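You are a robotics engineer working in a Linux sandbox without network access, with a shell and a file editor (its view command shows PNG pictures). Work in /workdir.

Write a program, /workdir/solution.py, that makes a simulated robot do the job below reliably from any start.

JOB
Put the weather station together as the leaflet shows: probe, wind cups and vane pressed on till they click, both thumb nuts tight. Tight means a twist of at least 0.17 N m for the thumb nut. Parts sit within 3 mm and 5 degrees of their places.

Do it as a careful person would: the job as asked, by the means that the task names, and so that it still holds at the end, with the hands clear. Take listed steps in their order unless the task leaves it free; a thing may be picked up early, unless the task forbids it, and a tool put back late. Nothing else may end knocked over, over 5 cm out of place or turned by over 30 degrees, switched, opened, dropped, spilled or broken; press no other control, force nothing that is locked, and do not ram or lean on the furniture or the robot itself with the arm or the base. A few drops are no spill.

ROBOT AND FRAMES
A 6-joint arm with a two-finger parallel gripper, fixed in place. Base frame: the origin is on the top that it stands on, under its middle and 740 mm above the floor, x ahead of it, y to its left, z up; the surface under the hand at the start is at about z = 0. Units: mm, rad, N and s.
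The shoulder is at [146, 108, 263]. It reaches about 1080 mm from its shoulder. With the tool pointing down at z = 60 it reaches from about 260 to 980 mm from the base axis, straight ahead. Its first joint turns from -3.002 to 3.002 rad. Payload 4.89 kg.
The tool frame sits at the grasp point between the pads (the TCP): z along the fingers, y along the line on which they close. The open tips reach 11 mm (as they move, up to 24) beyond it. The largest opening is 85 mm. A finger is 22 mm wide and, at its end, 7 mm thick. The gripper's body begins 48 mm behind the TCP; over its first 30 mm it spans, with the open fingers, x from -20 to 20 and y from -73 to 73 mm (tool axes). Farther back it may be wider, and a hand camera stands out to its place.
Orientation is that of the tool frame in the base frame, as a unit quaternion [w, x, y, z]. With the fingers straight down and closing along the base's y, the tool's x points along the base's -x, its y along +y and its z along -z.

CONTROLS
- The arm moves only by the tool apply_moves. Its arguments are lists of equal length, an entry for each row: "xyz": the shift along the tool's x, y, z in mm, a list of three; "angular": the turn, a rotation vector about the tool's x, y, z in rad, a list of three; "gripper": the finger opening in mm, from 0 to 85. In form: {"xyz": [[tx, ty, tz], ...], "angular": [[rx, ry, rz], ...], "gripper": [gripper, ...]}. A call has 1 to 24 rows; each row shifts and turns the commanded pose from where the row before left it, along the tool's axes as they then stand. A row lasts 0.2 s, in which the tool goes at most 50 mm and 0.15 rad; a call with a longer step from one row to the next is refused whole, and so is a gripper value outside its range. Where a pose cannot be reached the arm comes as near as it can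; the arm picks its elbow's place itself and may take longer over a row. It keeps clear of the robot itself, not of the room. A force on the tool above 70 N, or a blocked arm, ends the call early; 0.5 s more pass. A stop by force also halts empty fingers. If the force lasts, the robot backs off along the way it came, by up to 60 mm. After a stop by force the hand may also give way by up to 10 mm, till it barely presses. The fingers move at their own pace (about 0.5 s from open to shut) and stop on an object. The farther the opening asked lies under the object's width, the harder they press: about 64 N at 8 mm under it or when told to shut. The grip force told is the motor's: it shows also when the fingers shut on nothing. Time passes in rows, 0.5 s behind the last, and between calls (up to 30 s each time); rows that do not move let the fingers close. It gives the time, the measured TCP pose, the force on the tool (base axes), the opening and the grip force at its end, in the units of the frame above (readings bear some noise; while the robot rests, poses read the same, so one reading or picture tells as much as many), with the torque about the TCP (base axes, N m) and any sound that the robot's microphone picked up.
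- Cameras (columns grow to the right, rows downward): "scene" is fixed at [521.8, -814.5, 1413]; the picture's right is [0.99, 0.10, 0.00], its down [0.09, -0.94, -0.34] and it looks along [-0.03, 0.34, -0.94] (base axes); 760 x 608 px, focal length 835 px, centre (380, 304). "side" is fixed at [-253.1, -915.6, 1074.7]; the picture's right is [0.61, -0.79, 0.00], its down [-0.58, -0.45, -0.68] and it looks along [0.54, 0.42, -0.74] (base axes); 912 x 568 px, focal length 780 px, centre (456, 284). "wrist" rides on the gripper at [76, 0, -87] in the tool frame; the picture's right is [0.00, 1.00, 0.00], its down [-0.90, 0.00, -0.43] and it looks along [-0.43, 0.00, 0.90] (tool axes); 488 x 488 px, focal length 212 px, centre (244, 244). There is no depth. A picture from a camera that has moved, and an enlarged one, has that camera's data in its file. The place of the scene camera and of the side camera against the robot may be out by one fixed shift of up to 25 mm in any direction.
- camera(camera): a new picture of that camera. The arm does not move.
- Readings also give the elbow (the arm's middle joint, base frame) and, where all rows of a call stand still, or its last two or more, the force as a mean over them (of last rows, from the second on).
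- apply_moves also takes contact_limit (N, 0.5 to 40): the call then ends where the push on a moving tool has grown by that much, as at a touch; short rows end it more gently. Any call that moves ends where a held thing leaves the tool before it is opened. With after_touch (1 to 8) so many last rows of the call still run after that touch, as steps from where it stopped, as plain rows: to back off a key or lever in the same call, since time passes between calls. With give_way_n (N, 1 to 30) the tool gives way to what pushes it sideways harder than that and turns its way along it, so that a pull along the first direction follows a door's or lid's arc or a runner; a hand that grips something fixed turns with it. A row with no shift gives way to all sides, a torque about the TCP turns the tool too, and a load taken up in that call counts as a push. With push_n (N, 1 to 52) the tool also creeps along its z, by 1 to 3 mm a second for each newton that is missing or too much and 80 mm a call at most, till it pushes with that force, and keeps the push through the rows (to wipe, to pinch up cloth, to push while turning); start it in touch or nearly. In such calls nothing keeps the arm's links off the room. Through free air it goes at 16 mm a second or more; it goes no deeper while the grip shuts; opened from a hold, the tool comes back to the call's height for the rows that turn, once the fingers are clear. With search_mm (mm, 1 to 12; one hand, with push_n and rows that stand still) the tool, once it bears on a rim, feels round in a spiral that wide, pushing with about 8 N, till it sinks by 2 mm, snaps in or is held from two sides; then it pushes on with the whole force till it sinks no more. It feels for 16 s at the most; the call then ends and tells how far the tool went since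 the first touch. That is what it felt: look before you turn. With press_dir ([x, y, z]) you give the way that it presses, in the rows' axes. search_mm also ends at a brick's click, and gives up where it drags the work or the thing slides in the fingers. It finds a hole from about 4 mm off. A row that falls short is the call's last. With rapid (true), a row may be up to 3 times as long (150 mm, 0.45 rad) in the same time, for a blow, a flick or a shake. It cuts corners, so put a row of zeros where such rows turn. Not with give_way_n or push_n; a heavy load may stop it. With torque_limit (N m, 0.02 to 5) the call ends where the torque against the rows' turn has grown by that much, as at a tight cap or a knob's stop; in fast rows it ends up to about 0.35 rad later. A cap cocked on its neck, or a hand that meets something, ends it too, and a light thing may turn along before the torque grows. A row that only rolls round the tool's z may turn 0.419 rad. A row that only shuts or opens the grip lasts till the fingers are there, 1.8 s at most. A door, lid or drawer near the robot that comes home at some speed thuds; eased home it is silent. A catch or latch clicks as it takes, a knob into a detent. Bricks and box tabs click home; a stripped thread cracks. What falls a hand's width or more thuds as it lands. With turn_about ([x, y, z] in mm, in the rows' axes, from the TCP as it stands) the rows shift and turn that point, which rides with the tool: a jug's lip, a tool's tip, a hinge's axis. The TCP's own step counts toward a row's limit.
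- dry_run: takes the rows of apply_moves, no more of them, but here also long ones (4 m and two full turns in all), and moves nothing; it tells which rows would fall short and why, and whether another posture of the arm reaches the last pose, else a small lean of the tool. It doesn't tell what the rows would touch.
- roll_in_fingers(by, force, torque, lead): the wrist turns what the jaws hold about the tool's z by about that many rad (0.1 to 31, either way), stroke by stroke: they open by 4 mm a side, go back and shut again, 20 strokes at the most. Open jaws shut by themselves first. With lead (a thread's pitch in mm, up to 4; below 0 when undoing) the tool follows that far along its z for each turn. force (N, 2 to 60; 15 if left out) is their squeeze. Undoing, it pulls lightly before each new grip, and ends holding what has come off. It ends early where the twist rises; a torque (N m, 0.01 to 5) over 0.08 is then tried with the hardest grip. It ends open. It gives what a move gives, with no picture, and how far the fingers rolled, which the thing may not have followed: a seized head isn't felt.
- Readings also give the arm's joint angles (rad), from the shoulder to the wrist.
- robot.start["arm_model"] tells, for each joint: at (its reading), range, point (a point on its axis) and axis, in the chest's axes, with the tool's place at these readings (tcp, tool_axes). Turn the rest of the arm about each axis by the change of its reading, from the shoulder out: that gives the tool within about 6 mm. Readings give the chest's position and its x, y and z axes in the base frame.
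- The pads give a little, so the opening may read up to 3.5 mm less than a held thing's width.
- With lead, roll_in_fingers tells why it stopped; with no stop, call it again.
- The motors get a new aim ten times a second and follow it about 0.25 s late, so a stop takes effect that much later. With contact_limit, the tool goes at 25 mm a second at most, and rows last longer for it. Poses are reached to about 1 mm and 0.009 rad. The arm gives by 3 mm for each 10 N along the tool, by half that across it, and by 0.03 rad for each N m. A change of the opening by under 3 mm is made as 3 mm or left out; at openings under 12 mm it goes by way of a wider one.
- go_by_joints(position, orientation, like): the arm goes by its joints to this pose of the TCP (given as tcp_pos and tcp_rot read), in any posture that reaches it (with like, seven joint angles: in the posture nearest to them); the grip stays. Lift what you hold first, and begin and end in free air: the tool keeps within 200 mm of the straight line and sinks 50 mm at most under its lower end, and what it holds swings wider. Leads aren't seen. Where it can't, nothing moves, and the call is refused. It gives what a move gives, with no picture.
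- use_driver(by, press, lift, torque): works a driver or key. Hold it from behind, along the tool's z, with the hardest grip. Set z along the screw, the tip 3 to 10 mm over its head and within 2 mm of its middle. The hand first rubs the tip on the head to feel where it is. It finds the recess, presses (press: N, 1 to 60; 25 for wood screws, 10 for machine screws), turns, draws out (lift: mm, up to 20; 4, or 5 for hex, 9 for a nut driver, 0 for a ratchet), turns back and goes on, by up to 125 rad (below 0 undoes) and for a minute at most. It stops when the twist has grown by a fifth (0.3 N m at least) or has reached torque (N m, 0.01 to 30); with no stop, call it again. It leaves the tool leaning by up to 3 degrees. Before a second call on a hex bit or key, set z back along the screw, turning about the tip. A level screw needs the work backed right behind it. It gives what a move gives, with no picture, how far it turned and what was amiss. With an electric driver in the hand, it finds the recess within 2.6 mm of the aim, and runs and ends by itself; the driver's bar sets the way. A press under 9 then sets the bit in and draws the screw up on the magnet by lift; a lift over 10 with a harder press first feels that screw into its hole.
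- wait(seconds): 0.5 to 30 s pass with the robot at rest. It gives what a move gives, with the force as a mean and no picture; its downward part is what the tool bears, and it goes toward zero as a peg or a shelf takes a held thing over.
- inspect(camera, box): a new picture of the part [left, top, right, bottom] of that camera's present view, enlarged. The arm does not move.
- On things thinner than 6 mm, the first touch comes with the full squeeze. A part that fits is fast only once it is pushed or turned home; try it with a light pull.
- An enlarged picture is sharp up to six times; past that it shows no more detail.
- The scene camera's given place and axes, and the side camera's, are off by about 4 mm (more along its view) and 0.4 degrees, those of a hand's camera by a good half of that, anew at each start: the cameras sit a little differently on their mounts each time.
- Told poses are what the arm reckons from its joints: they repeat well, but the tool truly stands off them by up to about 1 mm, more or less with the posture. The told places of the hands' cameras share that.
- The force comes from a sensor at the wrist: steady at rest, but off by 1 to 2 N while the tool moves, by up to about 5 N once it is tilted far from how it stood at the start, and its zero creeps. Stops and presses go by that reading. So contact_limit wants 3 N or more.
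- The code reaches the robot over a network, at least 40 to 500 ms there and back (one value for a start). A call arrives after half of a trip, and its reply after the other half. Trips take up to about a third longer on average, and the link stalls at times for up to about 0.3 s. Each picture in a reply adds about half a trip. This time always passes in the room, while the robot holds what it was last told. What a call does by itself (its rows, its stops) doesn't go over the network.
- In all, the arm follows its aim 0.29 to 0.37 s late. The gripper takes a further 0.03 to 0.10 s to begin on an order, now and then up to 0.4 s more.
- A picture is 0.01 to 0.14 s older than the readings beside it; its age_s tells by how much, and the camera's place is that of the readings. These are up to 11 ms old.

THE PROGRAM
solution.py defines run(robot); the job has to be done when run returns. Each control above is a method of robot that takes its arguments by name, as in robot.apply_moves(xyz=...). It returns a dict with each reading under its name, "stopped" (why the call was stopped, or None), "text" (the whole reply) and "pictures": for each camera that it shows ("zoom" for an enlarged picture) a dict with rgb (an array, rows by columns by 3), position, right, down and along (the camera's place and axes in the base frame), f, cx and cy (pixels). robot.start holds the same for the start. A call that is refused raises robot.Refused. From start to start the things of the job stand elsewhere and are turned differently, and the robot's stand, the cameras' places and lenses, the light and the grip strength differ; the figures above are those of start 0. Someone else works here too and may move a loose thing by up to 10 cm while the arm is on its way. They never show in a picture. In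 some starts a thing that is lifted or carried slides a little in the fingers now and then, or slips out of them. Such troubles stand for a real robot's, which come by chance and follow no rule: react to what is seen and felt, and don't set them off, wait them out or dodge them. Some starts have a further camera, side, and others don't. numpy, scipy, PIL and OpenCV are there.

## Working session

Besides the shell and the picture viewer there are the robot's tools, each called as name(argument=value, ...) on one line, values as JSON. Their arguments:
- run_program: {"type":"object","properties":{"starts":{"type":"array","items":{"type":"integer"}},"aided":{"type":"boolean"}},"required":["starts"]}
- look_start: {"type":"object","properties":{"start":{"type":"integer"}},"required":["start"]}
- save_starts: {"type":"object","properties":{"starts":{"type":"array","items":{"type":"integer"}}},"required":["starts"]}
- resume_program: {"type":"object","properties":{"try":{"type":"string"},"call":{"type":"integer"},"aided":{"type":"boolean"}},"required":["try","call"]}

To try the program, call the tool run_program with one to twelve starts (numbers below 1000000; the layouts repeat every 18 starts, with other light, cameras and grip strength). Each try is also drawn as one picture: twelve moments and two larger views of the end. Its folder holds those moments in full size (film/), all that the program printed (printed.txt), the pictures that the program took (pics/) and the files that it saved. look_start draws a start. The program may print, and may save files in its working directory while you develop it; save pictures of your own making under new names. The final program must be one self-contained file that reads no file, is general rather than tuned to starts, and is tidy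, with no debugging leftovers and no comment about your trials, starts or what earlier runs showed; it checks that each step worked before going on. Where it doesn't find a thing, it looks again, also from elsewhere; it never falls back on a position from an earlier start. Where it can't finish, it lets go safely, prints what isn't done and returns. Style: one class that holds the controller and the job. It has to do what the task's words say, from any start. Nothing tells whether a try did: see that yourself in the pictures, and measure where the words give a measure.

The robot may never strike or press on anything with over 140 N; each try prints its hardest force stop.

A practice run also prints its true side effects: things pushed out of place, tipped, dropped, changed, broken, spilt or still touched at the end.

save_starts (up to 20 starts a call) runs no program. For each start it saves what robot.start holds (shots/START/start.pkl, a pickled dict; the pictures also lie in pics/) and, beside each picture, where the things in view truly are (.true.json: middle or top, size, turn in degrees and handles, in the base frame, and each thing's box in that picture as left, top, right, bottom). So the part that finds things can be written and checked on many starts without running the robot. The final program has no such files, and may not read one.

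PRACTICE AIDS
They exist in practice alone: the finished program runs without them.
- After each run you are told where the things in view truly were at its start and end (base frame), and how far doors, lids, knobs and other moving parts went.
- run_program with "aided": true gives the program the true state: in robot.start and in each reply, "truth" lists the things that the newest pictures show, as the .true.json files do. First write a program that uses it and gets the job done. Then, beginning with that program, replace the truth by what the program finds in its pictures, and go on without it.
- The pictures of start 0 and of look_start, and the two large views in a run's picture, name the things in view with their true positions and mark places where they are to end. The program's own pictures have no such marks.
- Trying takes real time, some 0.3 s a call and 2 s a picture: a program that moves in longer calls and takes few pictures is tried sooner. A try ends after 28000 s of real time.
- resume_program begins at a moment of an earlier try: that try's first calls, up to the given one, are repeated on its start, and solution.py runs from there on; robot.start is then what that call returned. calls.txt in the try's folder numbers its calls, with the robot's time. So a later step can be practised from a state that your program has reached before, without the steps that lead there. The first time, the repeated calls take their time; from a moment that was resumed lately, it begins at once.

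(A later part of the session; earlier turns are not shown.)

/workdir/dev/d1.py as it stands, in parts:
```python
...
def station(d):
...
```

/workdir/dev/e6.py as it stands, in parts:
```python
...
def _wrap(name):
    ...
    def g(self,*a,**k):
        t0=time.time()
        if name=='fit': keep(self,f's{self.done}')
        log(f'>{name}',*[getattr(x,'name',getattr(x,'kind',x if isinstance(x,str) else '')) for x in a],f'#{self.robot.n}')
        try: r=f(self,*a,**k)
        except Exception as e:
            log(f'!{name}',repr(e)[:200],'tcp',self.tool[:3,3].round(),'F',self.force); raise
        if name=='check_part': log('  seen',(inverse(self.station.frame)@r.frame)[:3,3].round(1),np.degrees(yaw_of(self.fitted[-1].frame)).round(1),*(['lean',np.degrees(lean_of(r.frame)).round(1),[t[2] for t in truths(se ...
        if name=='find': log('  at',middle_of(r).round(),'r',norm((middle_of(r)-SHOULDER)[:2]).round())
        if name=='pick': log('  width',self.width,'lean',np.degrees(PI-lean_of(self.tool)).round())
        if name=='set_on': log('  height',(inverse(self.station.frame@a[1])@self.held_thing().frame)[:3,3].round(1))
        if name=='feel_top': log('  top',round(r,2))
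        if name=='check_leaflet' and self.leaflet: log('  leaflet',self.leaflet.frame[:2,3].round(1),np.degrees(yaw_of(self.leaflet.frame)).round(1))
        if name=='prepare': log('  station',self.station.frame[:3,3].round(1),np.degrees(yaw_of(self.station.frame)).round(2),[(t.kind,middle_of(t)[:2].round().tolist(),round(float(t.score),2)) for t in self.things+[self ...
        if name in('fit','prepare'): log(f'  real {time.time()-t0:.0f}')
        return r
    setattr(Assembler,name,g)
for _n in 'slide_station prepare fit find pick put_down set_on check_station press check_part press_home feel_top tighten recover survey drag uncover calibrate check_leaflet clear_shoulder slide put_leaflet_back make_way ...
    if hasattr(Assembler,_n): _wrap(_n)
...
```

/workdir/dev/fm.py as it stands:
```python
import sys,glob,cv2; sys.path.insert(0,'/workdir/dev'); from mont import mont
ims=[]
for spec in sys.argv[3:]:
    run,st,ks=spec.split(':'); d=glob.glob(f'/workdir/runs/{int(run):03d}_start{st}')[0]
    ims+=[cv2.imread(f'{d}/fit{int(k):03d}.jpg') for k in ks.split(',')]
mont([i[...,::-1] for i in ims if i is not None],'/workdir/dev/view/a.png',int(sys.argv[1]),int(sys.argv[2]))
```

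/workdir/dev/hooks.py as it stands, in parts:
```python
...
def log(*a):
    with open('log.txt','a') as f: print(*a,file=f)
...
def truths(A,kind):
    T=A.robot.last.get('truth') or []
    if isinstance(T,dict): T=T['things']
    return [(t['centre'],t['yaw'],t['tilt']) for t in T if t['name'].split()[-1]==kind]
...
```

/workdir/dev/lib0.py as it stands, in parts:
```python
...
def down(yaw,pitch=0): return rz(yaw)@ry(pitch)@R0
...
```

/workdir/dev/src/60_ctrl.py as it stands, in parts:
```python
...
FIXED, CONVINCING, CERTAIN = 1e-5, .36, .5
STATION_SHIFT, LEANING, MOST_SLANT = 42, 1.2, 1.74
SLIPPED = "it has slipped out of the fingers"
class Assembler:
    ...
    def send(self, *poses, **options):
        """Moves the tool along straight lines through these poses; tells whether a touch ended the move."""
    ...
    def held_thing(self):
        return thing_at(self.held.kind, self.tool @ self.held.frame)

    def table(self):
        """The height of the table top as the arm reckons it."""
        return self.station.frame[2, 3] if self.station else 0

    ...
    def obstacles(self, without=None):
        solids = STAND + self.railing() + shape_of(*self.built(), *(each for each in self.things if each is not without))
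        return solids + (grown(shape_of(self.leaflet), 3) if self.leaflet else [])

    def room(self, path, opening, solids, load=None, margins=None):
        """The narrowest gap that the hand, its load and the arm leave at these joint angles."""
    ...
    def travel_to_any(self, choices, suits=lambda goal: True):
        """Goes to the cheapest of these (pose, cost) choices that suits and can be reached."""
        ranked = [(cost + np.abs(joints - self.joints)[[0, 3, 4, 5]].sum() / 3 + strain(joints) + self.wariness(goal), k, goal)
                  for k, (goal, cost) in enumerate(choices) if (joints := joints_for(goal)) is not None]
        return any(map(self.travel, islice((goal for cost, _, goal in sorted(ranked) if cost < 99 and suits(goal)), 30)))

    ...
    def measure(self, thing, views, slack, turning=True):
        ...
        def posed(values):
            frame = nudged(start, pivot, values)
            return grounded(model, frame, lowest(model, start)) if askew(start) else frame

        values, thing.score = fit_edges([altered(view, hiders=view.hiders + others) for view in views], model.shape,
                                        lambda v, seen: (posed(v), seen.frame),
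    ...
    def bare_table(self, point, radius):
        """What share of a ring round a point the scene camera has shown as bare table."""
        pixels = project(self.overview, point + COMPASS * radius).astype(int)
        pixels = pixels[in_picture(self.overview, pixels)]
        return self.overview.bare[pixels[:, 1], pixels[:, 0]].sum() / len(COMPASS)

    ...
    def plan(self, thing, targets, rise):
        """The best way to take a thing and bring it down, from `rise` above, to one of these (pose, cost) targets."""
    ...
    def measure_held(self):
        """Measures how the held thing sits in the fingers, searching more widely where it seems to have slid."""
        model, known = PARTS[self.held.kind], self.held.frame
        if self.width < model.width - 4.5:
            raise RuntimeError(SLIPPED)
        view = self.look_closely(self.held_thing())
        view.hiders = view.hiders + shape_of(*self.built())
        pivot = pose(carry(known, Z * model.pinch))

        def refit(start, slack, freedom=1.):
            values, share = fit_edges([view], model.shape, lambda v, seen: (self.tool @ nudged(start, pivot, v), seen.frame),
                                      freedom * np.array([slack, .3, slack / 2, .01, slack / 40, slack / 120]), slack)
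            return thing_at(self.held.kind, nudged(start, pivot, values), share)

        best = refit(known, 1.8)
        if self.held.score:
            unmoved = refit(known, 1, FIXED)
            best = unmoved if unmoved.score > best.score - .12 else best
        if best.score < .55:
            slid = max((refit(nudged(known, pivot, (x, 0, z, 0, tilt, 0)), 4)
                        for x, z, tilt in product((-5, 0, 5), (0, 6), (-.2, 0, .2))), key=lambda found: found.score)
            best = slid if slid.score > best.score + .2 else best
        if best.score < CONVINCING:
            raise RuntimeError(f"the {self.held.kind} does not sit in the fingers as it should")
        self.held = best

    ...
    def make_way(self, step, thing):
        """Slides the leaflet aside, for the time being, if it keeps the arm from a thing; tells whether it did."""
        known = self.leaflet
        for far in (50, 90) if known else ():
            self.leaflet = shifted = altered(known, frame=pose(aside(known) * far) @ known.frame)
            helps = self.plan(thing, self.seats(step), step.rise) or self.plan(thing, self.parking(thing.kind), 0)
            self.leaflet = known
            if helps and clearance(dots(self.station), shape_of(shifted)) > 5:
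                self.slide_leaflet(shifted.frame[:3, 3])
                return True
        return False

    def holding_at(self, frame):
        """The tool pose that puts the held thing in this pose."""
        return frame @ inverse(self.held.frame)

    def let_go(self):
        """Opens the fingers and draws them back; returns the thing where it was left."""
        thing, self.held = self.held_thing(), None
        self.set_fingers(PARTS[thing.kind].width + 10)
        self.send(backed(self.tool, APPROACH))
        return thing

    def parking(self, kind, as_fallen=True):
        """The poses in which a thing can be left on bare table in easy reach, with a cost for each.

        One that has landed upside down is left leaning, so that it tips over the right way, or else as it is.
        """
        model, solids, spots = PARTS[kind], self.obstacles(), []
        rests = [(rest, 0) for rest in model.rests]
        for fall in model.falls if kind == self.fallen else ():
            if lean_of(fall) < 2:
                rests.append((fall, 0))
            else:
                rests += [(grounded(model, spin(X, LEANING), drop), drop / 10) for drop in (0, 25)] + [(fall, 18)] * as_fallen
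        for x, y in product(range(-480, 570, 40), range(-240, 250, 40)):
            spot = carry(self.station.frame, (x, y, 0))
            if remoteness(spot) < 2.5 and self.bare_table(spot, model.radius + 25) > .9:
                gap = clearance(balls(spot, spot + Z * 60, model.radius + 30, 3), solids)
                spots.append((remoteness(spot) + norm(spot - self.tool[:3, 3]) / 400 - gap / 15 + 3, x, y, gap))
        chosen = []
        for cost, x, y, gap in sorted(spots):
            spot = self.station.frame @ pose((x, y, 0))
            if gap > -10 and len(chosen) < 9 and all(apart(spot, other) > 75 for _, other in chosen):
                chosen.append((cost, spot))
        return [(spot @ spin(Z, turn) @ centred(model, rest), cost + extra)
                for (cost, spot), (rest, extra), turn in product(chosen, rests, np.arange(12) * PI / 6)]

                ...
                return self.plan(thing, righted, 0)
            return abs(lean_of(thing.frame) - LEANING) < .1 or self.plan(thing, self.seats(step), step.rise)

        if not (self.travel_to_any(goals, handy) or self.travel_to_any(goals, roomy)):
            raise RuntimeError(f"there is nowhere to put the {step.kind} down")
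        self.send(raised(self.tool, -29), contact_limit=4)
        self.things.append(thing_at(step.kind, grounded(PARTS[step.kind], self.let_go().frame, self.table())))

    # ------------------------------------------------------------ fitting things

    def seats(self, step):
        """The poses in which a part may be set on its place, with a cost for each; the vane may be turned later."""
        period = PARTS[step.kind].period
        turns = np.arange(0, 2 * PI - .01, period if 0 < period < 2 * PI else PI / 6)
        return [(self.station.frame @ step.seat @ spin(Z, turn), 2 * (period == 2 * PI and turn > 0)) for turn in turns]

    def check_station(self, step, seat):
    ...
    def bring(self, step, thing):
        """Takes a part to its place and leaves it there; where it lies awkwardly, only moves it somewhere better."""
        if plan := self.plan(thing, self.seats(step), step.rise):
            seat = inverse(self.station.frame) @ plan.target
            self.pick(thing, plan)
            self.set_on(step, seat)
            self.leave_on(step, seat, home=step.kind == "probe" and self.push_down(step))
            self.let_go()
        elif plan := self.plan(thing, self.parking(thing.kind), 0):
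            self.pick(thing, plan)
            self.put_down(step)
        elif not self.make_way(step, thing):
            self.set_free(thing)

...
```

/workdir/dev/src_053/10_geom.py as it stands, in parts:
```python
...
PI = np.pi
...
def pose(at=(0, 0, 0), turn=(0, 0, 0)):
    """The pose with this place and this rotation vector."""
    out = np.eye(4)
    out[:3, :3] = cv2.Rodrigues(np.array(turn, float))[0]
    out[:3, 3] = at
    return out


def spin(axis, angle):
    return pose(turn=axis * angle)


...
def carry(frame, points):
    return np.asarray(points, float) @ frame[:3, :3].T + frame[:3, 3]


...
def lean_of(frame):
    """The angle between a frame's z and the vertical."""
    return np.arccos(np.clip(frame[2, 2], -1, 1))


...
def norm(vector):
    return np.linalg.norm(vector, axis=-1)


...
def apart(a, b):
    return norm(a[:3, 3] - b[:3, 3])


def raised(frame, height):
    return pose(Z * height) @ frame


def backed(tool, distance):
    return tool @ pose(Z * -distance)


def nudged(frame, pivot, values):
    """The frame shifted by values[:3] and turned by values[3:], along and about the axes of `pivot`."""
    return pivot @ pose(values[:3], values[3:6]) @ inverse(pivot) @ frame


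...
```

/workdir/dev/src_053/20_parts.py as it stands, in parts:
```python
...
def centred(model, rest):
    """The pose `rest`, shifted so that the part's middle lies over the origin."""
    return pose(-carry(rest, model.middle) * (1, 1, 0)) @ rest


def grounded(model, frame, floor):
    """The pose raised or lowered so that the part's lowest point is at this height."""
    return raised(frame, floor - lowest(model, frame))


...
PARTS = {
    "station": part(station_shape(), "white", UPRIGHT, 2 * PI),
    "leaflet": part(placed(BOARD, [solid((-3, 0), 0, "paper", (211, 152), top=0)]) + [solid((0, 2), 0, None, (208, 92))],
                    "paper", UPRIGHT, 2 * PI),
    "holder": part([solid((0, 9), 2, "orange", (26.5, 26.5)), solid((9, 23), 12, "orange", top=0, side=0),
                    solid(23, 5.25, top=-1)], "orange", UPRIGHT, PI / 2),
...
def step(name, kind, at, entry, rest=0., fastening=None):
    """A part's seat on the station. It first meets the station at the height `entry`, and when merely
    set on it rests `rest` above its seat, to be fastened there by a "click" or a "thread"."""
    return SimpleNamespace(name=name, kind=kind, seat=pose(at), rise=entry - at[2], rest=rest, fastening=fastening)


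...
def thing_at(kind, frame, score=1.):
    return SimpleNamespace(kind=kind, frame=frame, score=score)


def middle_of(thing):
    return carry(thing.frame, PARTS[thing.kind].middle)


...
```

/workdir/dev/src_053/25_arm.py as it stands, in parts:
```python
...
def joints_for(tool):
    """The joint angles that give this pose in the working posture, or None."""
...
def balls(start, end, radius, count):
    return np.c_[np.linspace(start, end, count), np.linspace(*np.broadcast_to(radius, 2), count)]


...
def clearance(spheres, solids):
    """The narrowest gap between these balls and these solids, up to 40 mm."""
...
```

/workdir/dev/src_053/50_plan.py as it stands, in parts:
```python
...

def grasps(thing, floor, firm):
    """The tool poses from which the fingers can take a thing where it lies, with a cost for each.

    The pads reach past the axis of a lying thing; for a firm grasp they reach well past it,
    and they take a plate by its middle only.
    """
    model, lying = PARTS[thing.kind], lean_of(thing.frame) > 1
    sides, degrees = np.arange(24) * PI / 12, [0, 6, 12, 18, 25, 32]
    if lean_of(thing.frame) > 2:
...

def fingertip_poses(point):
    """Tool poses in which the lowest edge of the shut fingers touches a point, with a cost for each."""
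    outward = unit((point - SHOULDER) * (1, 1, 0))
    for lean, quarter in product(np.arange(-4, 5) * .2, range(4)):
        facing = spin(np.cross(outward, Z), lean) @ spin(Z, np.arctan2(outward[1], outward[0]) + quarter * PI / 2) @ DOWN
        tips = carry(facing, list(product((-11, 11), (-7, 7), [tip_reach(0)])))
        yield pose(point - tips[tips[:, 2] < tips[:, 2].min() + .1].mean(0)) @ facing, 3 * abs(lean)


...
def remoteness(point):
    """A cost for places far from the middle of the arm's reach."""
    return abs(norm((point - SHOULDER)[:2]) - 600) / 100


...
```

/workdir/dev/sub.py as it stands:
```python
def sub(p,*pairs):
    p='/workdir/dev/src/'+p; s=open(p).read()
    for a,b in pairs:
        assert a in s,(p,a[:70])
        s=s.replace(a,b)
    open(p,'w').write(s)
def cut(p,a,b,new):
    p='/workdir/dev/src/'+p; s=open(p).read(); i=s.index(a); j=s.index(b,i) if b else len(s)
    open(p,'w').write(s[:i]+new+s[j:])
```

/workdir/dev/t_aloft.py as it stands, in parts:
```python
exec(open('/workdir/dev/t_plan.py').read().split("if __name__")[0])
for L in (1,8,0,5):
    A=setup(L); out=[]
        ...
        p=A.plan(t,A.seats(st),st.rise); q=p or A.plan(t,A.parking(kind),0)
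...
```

```bash
cd /workdir; cp -r dev/src dev/src_055; cat > /tmp/ed.py <<'EOF'
exec(open('/workdir/dev/sub.py').read())
cut('60_ctrl.py','    def parking(self, kind, as_fallen=True):','    # ------------------------------------------------------------ fitting things','''    def parking(self, kind, rests):
        """These (pose, cost) ways to lie, taken to places on bare table in easy reach and turned every way."""
        model, solids, spots, chosen = PARTS[kind], self.obstacles(), [], []
        for x, y in product(range(-480, 570, 40), range(-240, 250, 40)):
            spot = carry(self.station.frame, (x, y, 0))
            if remoteness(spot) < 2.5 and self.bare_table(spot, model.radius + 25) > .9:
                gap = clearance(balls(spot, spot + Z * 60, model.radius + 30, 3), solids)
                spots.append((remoteness(spot) + norm(spot - self.tool[:3, 3]) / 400 - gap / 15 + 3, x, y, gap))
        for cost, x, y, gap in sorted(spots):
            spot = self.station.frame @ pose((x, y, 0))
            if gap > -10 and len(chosen) < 9 and all(apart(spot, other) > 75 for _, other in chosen):
                chosen.append((cost, spot))
        return [(spot @ spin(Z, turn) @ centred(model, rest), cost + extra)
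                for (cost, spot), (rest, extra), turn in product(chosen, rests, np.arange(12) * PI / 6)]

    def resting_places(self, kind, righted=False):
        """The poses in which a thing may be left on the table to be taken anew, with a cost for each."""
        return self.parking(kind, ways_to_lie(PARTS[kind], kind == self.fallen, righted))

    def put_down(self, step):
        """Lays the held thing on the table, if possible so that it can be taken on from there, else as it is held."""
        model, solids, righted = PARTS[step.kind], self.obstacles(), self.resting_places(step.kind, righted=True)

        def over(places):
            return [(raised(tool, 25), cost + 3 * (PI - lean_of(tool)) ** 2) for frame, cost in places
                    if PI - lean_of(tool := self.holding_at(frame)) < MOST_SLANT]

        def roomy(goal):
            return self.room([joints_for(raised(goal, -25)), joints_for(backed(goal, 25))], self.width + 10, solids) > -.5

        def handy(goal):
            thing = thing_at(step.kind, raised(goal, -25) @ self.held.frame)
            if not roomy(goal):
                return False
            if lean_of(thing.frame) > 2:
                return self.plan(thing, righted, 0)
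            return abs(lean_of(thing.frame) - LEANING) < .1 or self.plan(thing, self.seats(step), step.rise)

        goals = over(self.resting_places(step.kind))
        if not (self.travel_to_any(goals, handy) or self.travel_to_any(goals, roomy)):
            self.fallen = step.kind
            as_held = [(grounded(model, self.held_thing().frame, drop), drop / 2) for drop in (0, 10, 25)]
            if not self.travel_to_any(over(self.parking(step.kind, as_held)), roomy):
                raise RuntimeError(f"there is nowhere to put the {step.kind} down")
        self.send(raised(self.tool, -29), contact_limit=4)
        self.things.append(thing_at(step.kind, grounded(model, self.let_go().frame, self.table())))

''')
sub('60_ctrl.py',('self.plan(thing, self.parking(thing.kind), 0)\n            self.leaflet','self.plan(thing, self.resting_places(thing.kind), 0)\n            self.leaflet'),
 ('elif plan := self.plan(thing, self.parking(thing.kind), 0):','elif plan := self.plan(thing, self.resting_places(thing.kind), 0):'),
 ('STATION_SHIFT, LEANING, MOST_SLANT = 42, 1.2, 1.74','STATION_SHIFT, MOST_SLANT = 42, 1.74'))
sub('50_plan.py',('def fingertip_poses(point):','''def ways_to_lie(model, fallen, righted):
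    """The poses in which a part may be left on the table, with a cost for each.

    One that has fallen upside down is left leaning, so that it tips over the right way, or else as it is.
    """
    rests = [(rest, 0) for rest in model.rests]
    for fall in model.falls if fallen else ():
        if lean_of(fall) < 2:
            rests.append((fall, 0))
        else:
            rests += [(grounded(model, spin(X, LEANING), drop), drop / 10) for drop in (0, 25)]
            rests += [] if righted else [(fall, 18)]
    return rests


def fingertip_poses(point):'''),('def grasps(thing, floor, firm):','LEANING = 1.2\n\n\ndef grasps(thing, floor, firm):'))
EOF
cat dev/sub.py; python3 /tmp/ed.py; grep -n "parking" dev/src/*.py dev/*.py | cut -c1-170; cat dev/src/25_arm.py | head -120
```

```text
def sub(p,*pairs):
    p='/workdir/dev/src/'+p; s=open(p).read()
    for a,b in pairs:
        assert a in s,(p,a[:70])
        s=s.replace(a,b)
    open(p,'w').write(s)
def cut(p,a,b,new):
    p='/workdir/dev/src/'+p; s=open(p).read(); i=s.index(a); j=s.index(b,i) if b else len(s)
    open(p,'w').write(s[:i]+new+s[j:])
dev/src/60_ctrl.py:671:    def parking(self, kind, rests):
dev/src/60_ctrl.py:688:        return self.parking(kind, ways_to_lie(PARTS[kind], kind == self.fallen, righted))
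dev/src/60_ctrl.py:713:            if not self.travel_to_any(over(self.parking(step.kind, as_held)), roomy):
dev/d8.py:6:    P=A.parking('plate'); S=inverse(A.station.frame)
dev/d8.py:8:    R=A.parking('plate',False); sol=A.obstacles()
dev/t_aloft.py:7:        p=A.plan(t,A.seats(st),st.rise); q=p or A.plan(t,A.parking(kind),0)
dev/t_fall.py:36:            if pl:=A.plan(t,A.parking(t.kind),0): A.pick(t,pl); A.put_down(st); t=A.things[-1]
dev/t_near.py:27:            if pl:=A.plan(t,A.parking(t.kind),0): A.pick(t,pl); A.put_down(st); t=A.things[-1]
dev/t_plan.py:39:            if A.plan(t,A.parking(t.kind),0): out.append(f'{st.kind}:PARK'); break


# ---------------------------------------------------------------- the robot

SHOULDER = np.array([60., 0, 263])
JOINT_LOW = np.array([-2.967, -1.658, .035, -1.152, -2.967, -3.054])
JOINT_HIGH = np.array([2.967, 1.955, 2.81, 4.765, 2.967, 3.054])
DOWN = spin(Y, PI)
CAMERA = pose((76, 0, -87)) @ spin(Y, -.445) @ spin(Z, PI / 2)
STAND = [solid((0, 108), 8, half=(139, 170), at=(19, -45, 0)), solid((100, 330), (80, 62), at=X * 60),
         solid((100, 1000), 50, at=(-90, -172, 0))]


def links(joints):
    """The frames of the arm's links, the tool's last."""
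    upper = pose(SHOULDER, Z * joints[0]) @ spin(Y, joints[1])
    fore = upper @ pose(Z * 425, Y * joints[2])
    wrist = fore @ pose((0, 134, 392), -Y * joints[3])
    hand = wrist @ pose(X * 100, -X * (joints[4] - PI / 2))
    return upper, fore, wrist, hand, hand @ pose(Z * -242, Y * PI) @ spin(Z, joints[5])


def joints_for(tool):
    """The joint angles that give this pose in the working posture, or None."""
    centre = tool[:3, 3] - 242 * tool[:3, 2] - SHOULDER
    if norm(centre[:2]) < 180:
        return None
    swing = np.arctan2(centre[1], centre[0]) - np.arcsin(134 / norm(centre[:2]))
    back = spin(Z, -swing)
    along, centre = carry(back, tool[:3, 2]), carry(back, centre)
    pitch = np.arctan2(-along[0], -along[2])
    ahead, up = centre[0] - 100 * np.cos(pitch), centre[2] + 100 * np.sin(pitch)
    bend = (ahead ** 2 + up ** 2 - 425 ** 2 - 392 ** 2) / (2 * 425 * 392)
    if abs(bend) > np.cos(.16):
        return None
    elbow = np.arccos(bend)
    lift = np.arctan2(ahead, up) - np.arctan2(392 * np.sin(elbow), 425 + 392 * bend)
    joints = np.array([swing, lift, elbow, lift + elbow - pitch, PI / 2 - np.arcsin(along[1]), 0])
    joints[5] = yaw_of(inverse(links(joints)[-1]) @ tool)
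    return joints if (joints > JOINT_LOW + .05).all() and (joints < JOINT_HIGH - .05).all() else None


def tip_reach(opening):
    """How far the finger tips stand beyond the TCP."""
    return 24.1 - 13 * (abs(opening - 10) / 75) ** 2.3


def balls(start, end, radius, count):
    return np.c_[np.linspace(start, end, count), np.linspace(*np.broadcast_to(radius, 2), count)]


def moved(frame, spheres):
    return np.c_[carry(frame, spheres[:, :3]), spheres[:, 3]]


def linkage(opening):
    """The half gap and the tips' height, and where a finger's knuckle and crank joints stand, in the tool frame."""
    gap, tip = opening / 2, tip_reach(opening)
    return gap, tip, np.array([0, gap + 25.7, tip - 51]), np.array([0, 56 + gap / 7, -64 - gap / 1.85])


def hand_shape(opening):
    """The fingers and the palm as solids in the tool frame: what hides things from the hand camera."""
    gap, tip, knuckle, crank = linkage(opening)
    half = [solid((tip - 38, tip), 0, half=(11, 3.8), at=Y * (gap + 3.8)),
            solid((tip - 40, tip - 9), 0, half=(7.5, 3), at=Y * (gap + 10)),
            bar((0, gap + 8, tip - 38), (0, 15, -85), 0, half=(19.5, 8)),
            bar((0, gap + 10, tip - 34), knuckle, 0, half=(14, 8)), bar(knuckle - (0, 3, -7), crank, 0, half=(14, 8))]
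    return half + placed(spin(Z, PI), half) + [solid((-100, -62), 0, half=(30, 40))]


@lru_cache
def hand_balls(opening):
    """Balls (x, y, z, radius) that fill the fingers, the gripper's body and the camera, in the tool frame."""
    gap, tip, knuckle, crank = linkage(opening)
    half = [balls((x, gap + 3.5, tip - 3), (x, gap + 5, tip - 36), (3.6, 5), 8) for x in (-8, 0, 8)]
    half += [balls((x, gap + 9, tip - 13), (x, gap + 10, tip - 34), 4.5, 5) for x in (-3, 3)]
    half += [balls((x, gap + 10, tip - 41), knuckle + X * x, 8.5, 4) for x in (-6, 6)]
    half += [balls((x, gap + 7.7, tip - 44.5), (x, 13.2, -77.5), 8, 6) for x in (-13, 0, 13)]
    half += [balls(knuckle, crank, 10.5, 5), balls(crank, (0, 25, -72), (11, 24), 3), balls((0, 10, -70), (0, 10, -70), 24, 1)]
    if opening < 20:
        half += [balls((x, 0, tip - 12), (x, 0, -60), 8, 9) for x in (-6, 6)]
    half = np.vstack(half)
    return np.vstack([half, half * (1, -1, 1, 1), balls(Z * -105, Z * -150, 45, 3),
                      balls((-40, 0, -104), (-40, 0, -84), 23, 2), balls((50, 0, -112), (50, 0, -112), 26, 1),
                      balls((82, -12, -99), (82, 12, -99), 27, 3)])


def arm_balls(joints):
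    """Balls that fill the arm's links beyond the shoulder, in the base frame."""
    return np.vstack([moved(link, spheres) for link, spheres in zip(links(joints), (UPPER_ARM, FOREARM, WRIST, FLANGE))])


SHOULDER_HOUSING = balls(Y * 100, Y * 158, 60, 2)
UPPER_ARM = np.vstack([balls((0, 138, 70), (0, 138, 400), 56, 12), balls((0, 147, 425), (0, 27, 425), 61, 4)])
FOREARM = balls((0, 7, 30), (0, 7, 392), 61, 13)
WRIST = np.vstack([balls(Y * -147, Y * -7, (61, 54), 6), balls(X * -20, X * 110, 54, 5)])
FLANGE = balls(Z * 25, Z * -70, (54, 47), 4)


def shoulder_gap(swings, solids):
    """The narrowest gap that the shoulder's housing leaves to these solids at these angles of the first joint."""
    return clearance(np.vstack([moved(pose(SHOULDER, Z * swing), SHOULDER_HOUSING) for swing in swings]), solids)


def clearance(spheres, solids):
    """The narrowest gap between these balls and these solids, up to 40 mm."""
    bounds = np.array([[*body.middle, body.size] for body in solids]).reshape(-1, 4)
    gaps, least = cdist(bounds[:, :3], spheres[:, :3]) - bounds[:, 3:] - spheres[:, 3], 40.
    for k in np.argsort(gaps.min(1)):
        near = spheres[gaps[k] < least]
        if not len(near):
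            break
        least = min(least, (-depth_in(solids[k], near[:, :3]) - near[:, 3]).min())
    return least
```

```bash
cd /workdir; python3 dev/fm.py 3 480 55:239:103,104,106,107,121,131; grep -h -B3 -A22 "refit 0.[0-4][0-9] \[.*" runs/0[45]*/log.txt | grep -c refit; python3 - <<'EOF'
import glob,re
for f in sorted(glob.glob('/workdir/runs/0[2-5]*/log.txt')):
    L=open(f).read().split('\n'); i=0; kind=''
    while i<len(L):
        if L[i].startswith('>pick'): kind=L[i].split()[1]
        if 'refit' in L[i]:
            j=i
            while 'refit' in L[j]: j+=1
            if j-i>=19:
                blk=L[i:j]; n=(j-i)
                sc=[float(l.split()[2]) for l in blk[:20]]
                k0=len(blk[:20])-18
                b=max(range(k0,len(sc)),key=lambda k:sc[k]); st=[(x,z,t) for x in(-5,0,5) for z in (0,6) for t in(-.2,0,.2)][b-k0]
                nxt=next((l for l in L[j:] if l.startswith(('  height','!','>'))),'')
                print(f.split('/')[-2],kind,sc[:k0],'->',sc[b],'ACC' if sc[b]>max(sc[:k0])+.2 else '',st,blk[b].split(None,3)[3],'|',nxt[:50])
            i=j
        else: i+=1
EOF
```

```text
1255
024_start64 probe [0.51] -> 0.64  (5, 0, 0) [-0.25 -0.35 -2.86] [ 0.002  0.09  -0.005]  | >set_on probe  #69
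024_start64 nut [0.45] -> 0.46  (-5, 6, 0.2) [ 4.92  0.25 -3.2 ] [-0.001 -0.203 -0.017]  | >set_on thumb nut 1  #213
024_start64 nut [0.43] -> 0.52  (5, 0, -0.2) [-2.64 -0.21 -2.76] [ 0.    -0.157 -0.012]  |   height [ 0.4 -0.  -0.6]
024_start64 nut [0.54] -> 0.56  (0, 0, -0.2) [ 1.61  0.36 -2.38] [ 0.001 -0.164  0.005]  |   height [-0.2 -0.2 -1. ]
024_start69 nut [0.44] -> 0.5  (5, 0, -0.2) [-2.08 -0.08 -2.92] [ 0.    -0.18  -0.003]  |   height [ 0.1 -0.1  0.4]
024_start69 nut [0.49] -> 0.5  (0, 0, -0.2) [ 2.61 -0.12 -2.02] [ 0.001 -0.182  0.003]  |   height [ 0.1 -0.2  0.2]
024_start69 vane [0.49] -> 0.56  (-5, 6, 0) [ 3.17 -0.31 -4.46] [0.014 0.028 0.01 ]  | >set_on wind vane  #421
025_start71 vane [0.56] -> 0.56  (5, 0, -0.2) [-5.16 -1.04  1.17] [0.01  0.212 0.003]  |   height [ 0.3 -0.   1.4]
025_start74 plate [0.53] -> 0.71  (-5, 0, 0.2) [ 4.94 -0.24  5.09] [-0.001 -0.188  0.001]  | >check_station louver plate 2  #124
025_start74 lid [0.19] -> 0.85 ACC (-5, 6, -0.2) [3.85 0.13 0.24] [ 0.006  0.076 -0.001]  |   height [-0.3  0.3 -0.3]
025_start77 plate [0.25] -> 0.74 ACC (-5, 0, 0.2) [3.74 1.18 7.3 ] [ 0.002 -0.179 -0.007]  | >check_station louver plate 1  #117
027_start92 plate [0.42, 0.14] -> 0.87 ACC (-5, 6, 0) [ 5.11 -1.27 -2.22] [-0.003  0.056 -0.002]  |   height [ 0.2  0.1 -0.2]
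027_start95 funnel [0.3, 0.23] -> 0.98 ACC (0, 6, -0.2) [-1.13 -0.24  1.13] [-0.001  0.193 -0.005]  |   height [-0.1 -0.5  0.3]
034_start154 plate [0.43] -> 0.57  (0, 0, -0.2) [ 6.4   0.03 -2.13] [-0.003  0.249  0.015]  | >put_down louver plate 2 #345
038_start145 plate [0.26, 0.06] -> 0.89 ACC (-5, 6, 0) [6.1  0.67 0.07] [ 0.001 -0.005 -0.005]  |   height [ 0.6 -0.1  0. ]
038_start172 vane [0.47] -> 0.54  (0, 6, -0.2) [-1.21 -0.3  -4.71] [ 0.008  0.184 -0.013]  | >set_on wind vane  #407
041_start151 vane [0.49, 0.1] -> 0.66  (0, 0, 0.2) [ 0.24 -0.    2.17] [-0.035 -0.205  0.028]  | >check_station wind vane  #353
041_start151 vane [0.56, 0.46] -> 0.58  (0, 6, 0) [-1.    0.34 -3.83] [-0.038 -0.031  0.022]  |   height [0.2 0.5 3.6]
043_start171 vane [0.16] -> 0.72 ACC (-5, 0, -0.2) [ 0.11 -0.45  6.61] [-0.012 -0.379 -0.028]  | >set_on wind vane  #460
049_start181 plate [0.31, 0.09] -> 0.83 ACC (-5, 6, 0) [ 4.06 -0.88  0.02] [-0.003  0.01   0.   ]  |   height [-0.2 -0.5  0.2]
049_start186 vane [0.03] -> 0.11  (0, 0, -0.2) [-0.24  0.03 -0.34] [ 0.005  0.025 -0.067]  | !pick RuntimeError('the vane does not sit in the f
049_start192 plate [0.39, 0.02] -> 0.84 ACC (-5, 6, 0) [ 7.17  0.27 -3.27] [ 0.     0.011 -0.001]  |   height [-0.3  0.1 -0.3]
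052_start181 vane [0.44] -> 0.46  (5, 0, 0) [-5.16  0.6   3.81] [ 0.001 -0.014  0.046]  | >set_on wind vane  #590
052_start181 vane [0.47, 0.35] -> 0.45  (0, 0, -0.2) [-3.16 -0.39  7.27] [-0.002  0.098 -0.028]  |   height [-1.1 -0.1  2.7]
053_start201 wheel [0.33, 0.15] -> 0.78 ACC (0, 0, -0.2) [-0.18  0.01 -0.57] [-0.012  0.201  0.077]  |   height [ 0.1 -0.3  1.8]
053_start201 vane [0.47, 0.17] -> 0.71 ACC (5, 0, 0.2) [-3.11  0.62  0.46] [-0.004 -0.246  0.002]  |   height [ 0.5 -0.2  1.3]
054_start217 probe [0.55] -> 0.61  (5, 6, 0.2) [-2.39 -0.13 -2.95] [-0.001 -0.032 -0.025]  | >set_on probe  #43
054_start226 nut [0.52] -> 0.64  (5, 0, -0.2) [-2.69  0.37 -2.39] [ 0.002 -0.051  0.032]  | >set_on thumb nut 2  #459
055_start236 vane [0.44, 0.21] -> 0.55  (-5, 6, 0.2) [ 2.67 -0.92 -0.05] [ 0.007 -0.097  0.038]  | >check_station wind vane  #364
055_start236 vane [0.53, 0.49] -> 0.54  (0, 0, 0.2) [ 0.33 -0.11 -0.81] [-0.009 -0.183  0.002]  |   height [ 0.7 -0.6  2.6]
055_start237 wheel [0.28, 0.2] -> 0.32  (-5, 0, -0.2) [ 5.21 -0.86 -6.39] [ 0.02  -0.012 -0.004]  | !set_on RuntimeError('the wheel does not sit in th
055_start237 vane [0.27, 0.26] -> 0.7 ACC (0, 6, -0.2) [ 2.34 -0.17 -5.12] [-0.001  0.219  0.013]  |   height [ 0.3 -0.   1.4]
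055_start239 vane [0.45, 0.3] -> 0.66 ACC (5, 0, 0) [ 0.27  0.57 -5.4 ] [ 0.026 -0.032  0.006]  | >check_station wind vane  #477
055_start239 vane [0.54, 0.45] -> 0.68  (-5, 0, 0.2) [ 0.34 -0.13  5.22] [-0.001 -0.173  0.009]  | !set_on RuntimeError('the wind vane would not go o
```

View /workdir/dev/view/a.png

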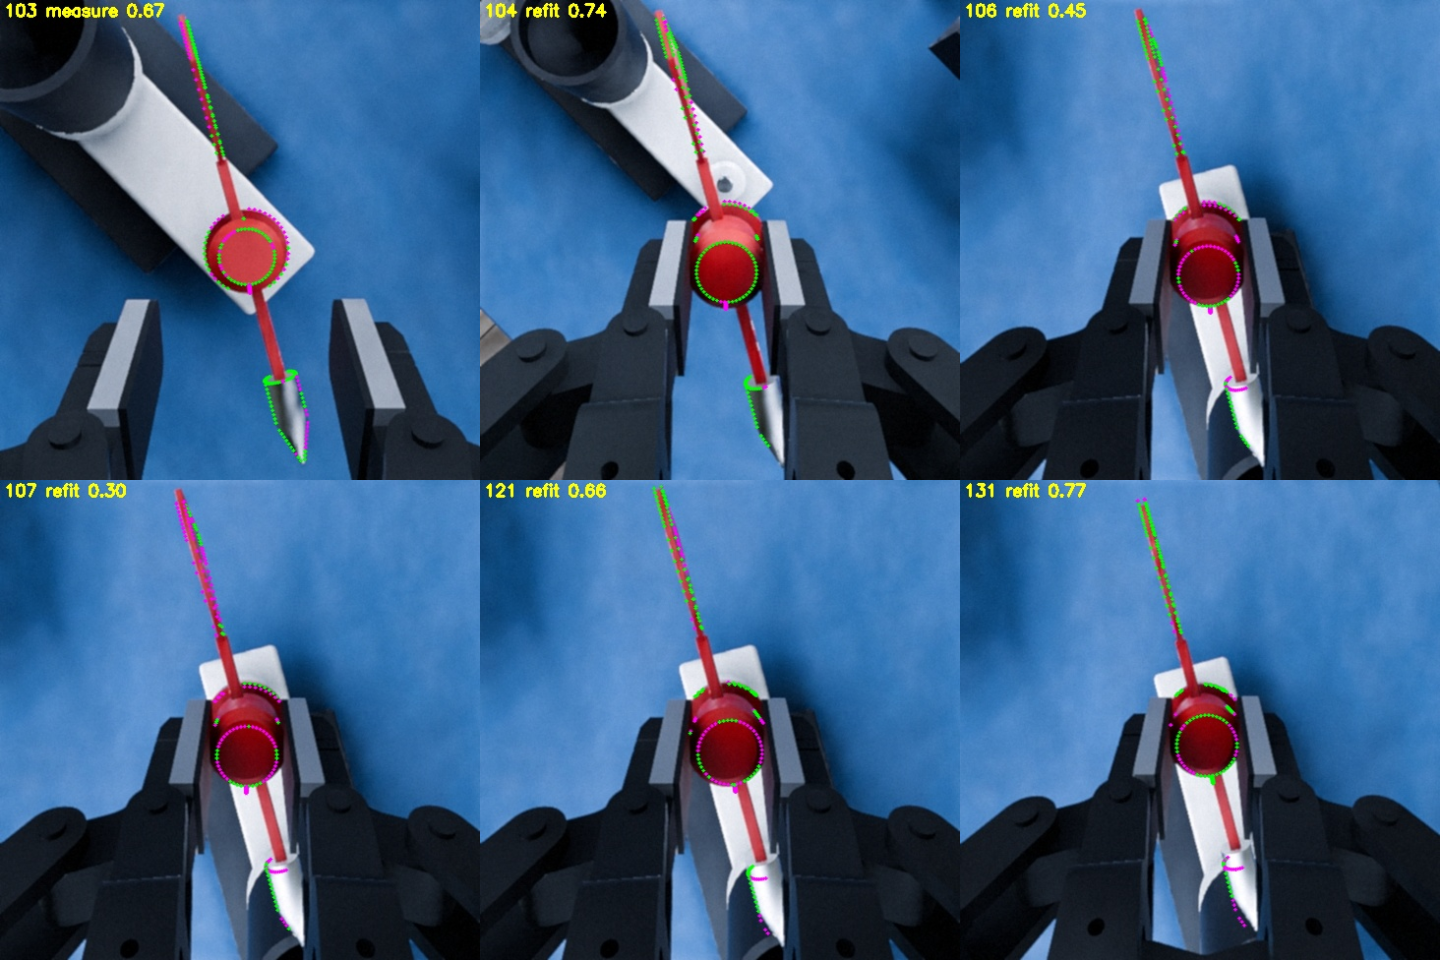

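```bash
cd /workdir; cat > /tmp/ed.py <<'EOF'
exec(open('/workdir/dev/sub.py').read())
sub('60_ctrl.py',('''            return thing_at(self.held.kind, nudged(start, pivot, values), share)
''','''            frame = nudged(start, pivot, values)
            climb = carry(self.tool @ (frame - known), Z * model.pinch)[2]
            return thing_at(self.held.kind, frame, share - .1 * max(0, climb - 1))
'''),('"""Measures how the held thing sits in the fingers, searching more widely where it seems to have slid."""','"""Measures how the held thing sits in the fingers, searching more widely where it seems to have slid down."""'))
EOF
python3 /tmp/ed.py
sed -i "s/A.parking(\(t.kind\|kind\))/A.resting_places(\1)/" dev/t_aloft.py dev/t_fall.py dev/t_near.py dev/t_plan.py
python3 - <<'EOF'
p='/workdir/dev/e6.py'; s=open(p).read()
s=s.replace("        if name=='feel_top':","""        if name=='measure_held' and 'truth' in self.robot.start:
            h=self.held_thing(); T=sorted(truths(self,h.kind),key=lambda t:norm(middle_of(h)-t[0]))[:1]
            if T: log('  held',h.kind,round(float(self.held.score),2),'err',(middle_of(h)-T[0][0]).round(1),'lean',np.degrees(lean_of(h.frame)).round(1),T[0][2])
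        if name=='feel_top':""").replace("'slide_station prepare","'measure_held slide_station prepare").replace("        log(f'>{name}',","        if name!='measure_held': log(f'>{name}',")
open(p,'w').write(s)
EOF
dev/mk.sh dev/hooks.py dev/e6.py; echo "055_start239 s9" > dev/resume.txt; cat dev/sm.py
```

```text
# summary of logs: python3 dev/sm.py RUN
import sys,glob,re
for d in sorted(glob.glob(f'/workdir/runs/{int(sys.argv[1]):03d}_start*')):
    if len(sys.argv)>2 and d.split('start')[-1] not in sys.argv[2:]: continue
    print('==',d.split('/')[-1]); line=''
    for l in open(d+'/log.txt'):
        w=l.split()
        if not w: continue
        if w[0]=='>fit': print(line); line=w[-2][:6]+w[-1]+':'
        elif w[0][:3]=='fit' and len(w)>2 and w[1]=='among': line+=' f'+w[0][3:]
        elif w[0][:3]=='fit' and len(w)>2: line+=' '+{'refit':'h','measure':''}.get(w[1],w[1][:3])+w[2].lstrip('0').replace('1.00','1')
        elif w[0] in('>put_down','>uncover','>drag','>recover','>survey','>press_home','>tighten','>calibrate','>make_way'): line+=' '+w[0][1:].upper()
        elif w[0]=='>set_on': line+=' |'
        elif w[0][0]=='!' and w[0] not in('!fit',):
            m='['+re.sub(r'RuntimeError\(.','',' '.join(w[1:]))[:70]+']'
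            if not line.endswith(m): line+=' '+m
        elif w[0] in('TRUTH','among','height','top','seen','station','real') or (w[0]=='leaflet' and ' '.join(w)[:30] not in globals().setdefault('S',set())):
            if w[0]=='leaflet': S.add(' '.join(w)[:30])
            line+=' '+re.sub(r'\[ ','[',' '.join(w)).split('[(')[0].replace(' fast True','').replace('height','H').replace('real ','t')
        elif w[0]=='DROP': line+='\n   *'+' '.join(w)
        elif w[0]=='width': line+=f' L{w[-1][:-2]}'
        elif 'heard' in l: line+=' '+re.search(r"'heard': '([^']*)",l).group(1).upper()
        elif w[0].startswith('Traceback') or 'Error' in w[0]: line+=' CRASH '+l.strip()[:100]
    print(line)
```

resume_program(try="055_start239", call=402, aided=true)

```text
start 239: the program ran to its end; ended at 793 s after 100 calls; force stops 0; side effects: none; picture: runs/056_start239/film.png
truly, at the start (base frame, mm): weather station base middle [300.0, -397.0, 66.0], turned 90.0 degrees; louver plate middle [164.0, -668.0, 8.0], turned 147.0 degrees; louver plate middle [414.0, -645.0, 8.0], turned -16.0 degrees; louver plate middle [410.0, -799.0, 8.0], turned -174.0 degrees; solar lid middle [299.0, -815.0, 9.0], turned -85.0 degrees; rain funnel middle [156.0, -335.0, 30.0], turned 26.0 degrees; temperature probe middle [369.0, -925.0, 8.0], turned -65.0 degrees; thumb nut middle [472.0, -492.0, 7.0], turned 178.0 degrees; thumb nut middle [385.0, -321.0, 7.0], turned -115.0 degrees; wind cup wheel middle [467.0, -149.0, 25.0], turned 41.0 degrees; wind vane middle [330.0, -81.0, 14.0], turned -94.0 degrees; probe holder middle [260.0, -650.0, 12.0], turned 90.0 degrees
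truly, at the end (base frame, mm): weather station base middle [300.0, -397.0, 66.0], turned 90.0 degrees; louver plate middle [300.0, -439.0, 80.0], turned -90.0 degrees; louver plate middle [300.0, -440.0, 64.0], turned 90.0 degrees; louver plate middle [300.0, -440.0, 96.0], turned -90.0 degrees; solar lid middle [300.0, -439.0, 113.0], turned -90.0 degrees; rain funnel middle [300.0, -355.0, 94.0], turned 26.0 degrees; temperature probe middle [300.0, -440.0, 81.0], turned 41.0 degrees; thumb nut middle [268.0, -440.0, 133.0], turned 148.0 degrees; thumb nut middle [332.0, -440.0, 133.0], turned -177.0 degrees; wind cup wheel middle [312.0, -557.0, 120.0], turned -30.0 degrees; wind vane middle [300.0, -245.0, 120.0], turned 91.0 degrees; weather station leaflet middle [-42.0, -435.0, 133.0], turned 79.0 degrees; probe holder middle [260.0, -650.0, 12.0], turned 90.0 degrees
The weather station is assembled.
```

```bash
cd /workdir; cut -c1-200 runs/056_start239/log.txt | grep -v "refit" | head -60
```

```text
STATE s9 call 402
>fit wind vane #402
>find vane #402
  fit0 measure 0.66 [ 0.56 -1.01  0.01] [-0.017  0.013  0.002] 
  at [330. -81.  14.] r 282.0
>pick vane  #406
  fit1 measure 0.72 [-0.36  0.36  0.01] [-0.004 -0.013 -0.007] 
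  held vane 0.92 err [ 0.9  0.1 -0.4] lean 97.4 97
  width 21.6 lean 7.0
>put_down wind vane #416
  #419 t662.5 apply_moves {'contact_limit': 4} z[94.1, -787.7, 27.0] F[0.2, -0.1, 1.4] T[-0.01, 0.06, -0.02] w21.6 stop=stopped in row 1: TOUCH {}
>find vane #421
  fit3 measure 0.72 [-1.79 -0.92 -0.02] [-0.012  0.007  0.024] 
  at [ 103. -801.   14.] r 802.0
>pick vane  #425
  fit4 measure 0.70 [-0.11  0.37 -0.05] [-0.007  0.003 -0.01 ] 
  held vane 0.72 err [-0.3 -0.1 -0.5] lean 97.5 97
  width 21.2 lean 11.0
>set_on wind vane  #440
>check_station wind vane  #440
  fit6 measure 0.54 [ 1.45 -0.34  0.  ] [ 0.  0. -0.] 
  held vane 0.83 err [1.  0.5 1.4] lean 1.4 1
  height [ 0.3 -0.3  2.2]
>check_part wind vane #450
  fit9 among 0.65 [0. 0. 0.] [] 
  among 0.67 lean 0.0
  seen [195.3   0.8  96.6] 150.1 fast False
>pick vane  #452
  fit10 measure 0.70 [ 0.08  0.08 -0.  ] [-0.     0.    -0.002] 
  held vane 0.74 err [ 0.9  0.5 -0. ] lean 0.4 0
  width 21.2 lean 25.0
>set_on wind vane  #466
>check_station wind vane  #466
  fit12 measure 0.66 [-0.63  0.28 -0.  ] [-0. -0. -0.] 
  held vane 0.5 err [-0.5 -1.5  0.2] lean 1.0 1
  height [-0.7  0.4  1.3]
>check_part wind vane #479
  fit33 among 0.73 [0. 0. 0.] [] 
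  among 0.72 lean 0.0
  seen [195.5  -0.1  96.6] 0.7 fast False
>press_home wind vane vane #481
>feel_top wind vane #481
  #490 t778.0 apply_moves {'contact_limit': 3} z[299.7, -244.3, 170.2] F[0.2, -0.3, 1.3] T[0.0, -0.02, 0.0] w0.0 stop=stopped in row 1: TOUCH {}
  top 0.77
  #495 t783.5 apply_moves {} z[299.5, -244.5, 168.9] F[-2.2, 4.3, 26.6] T[0.14, 0.06, -0.01] w0.0 stop=None {'heard': 'snap'}
>check_part wind vane #498
  fit34 among 0.71 [0. 0. 0.] [] 
  among 0.71 lean 0.0
  seen [195.2  -0.   95. ] 0.8 fast True
  real 208
TRUTH [('probe', 1)]
```

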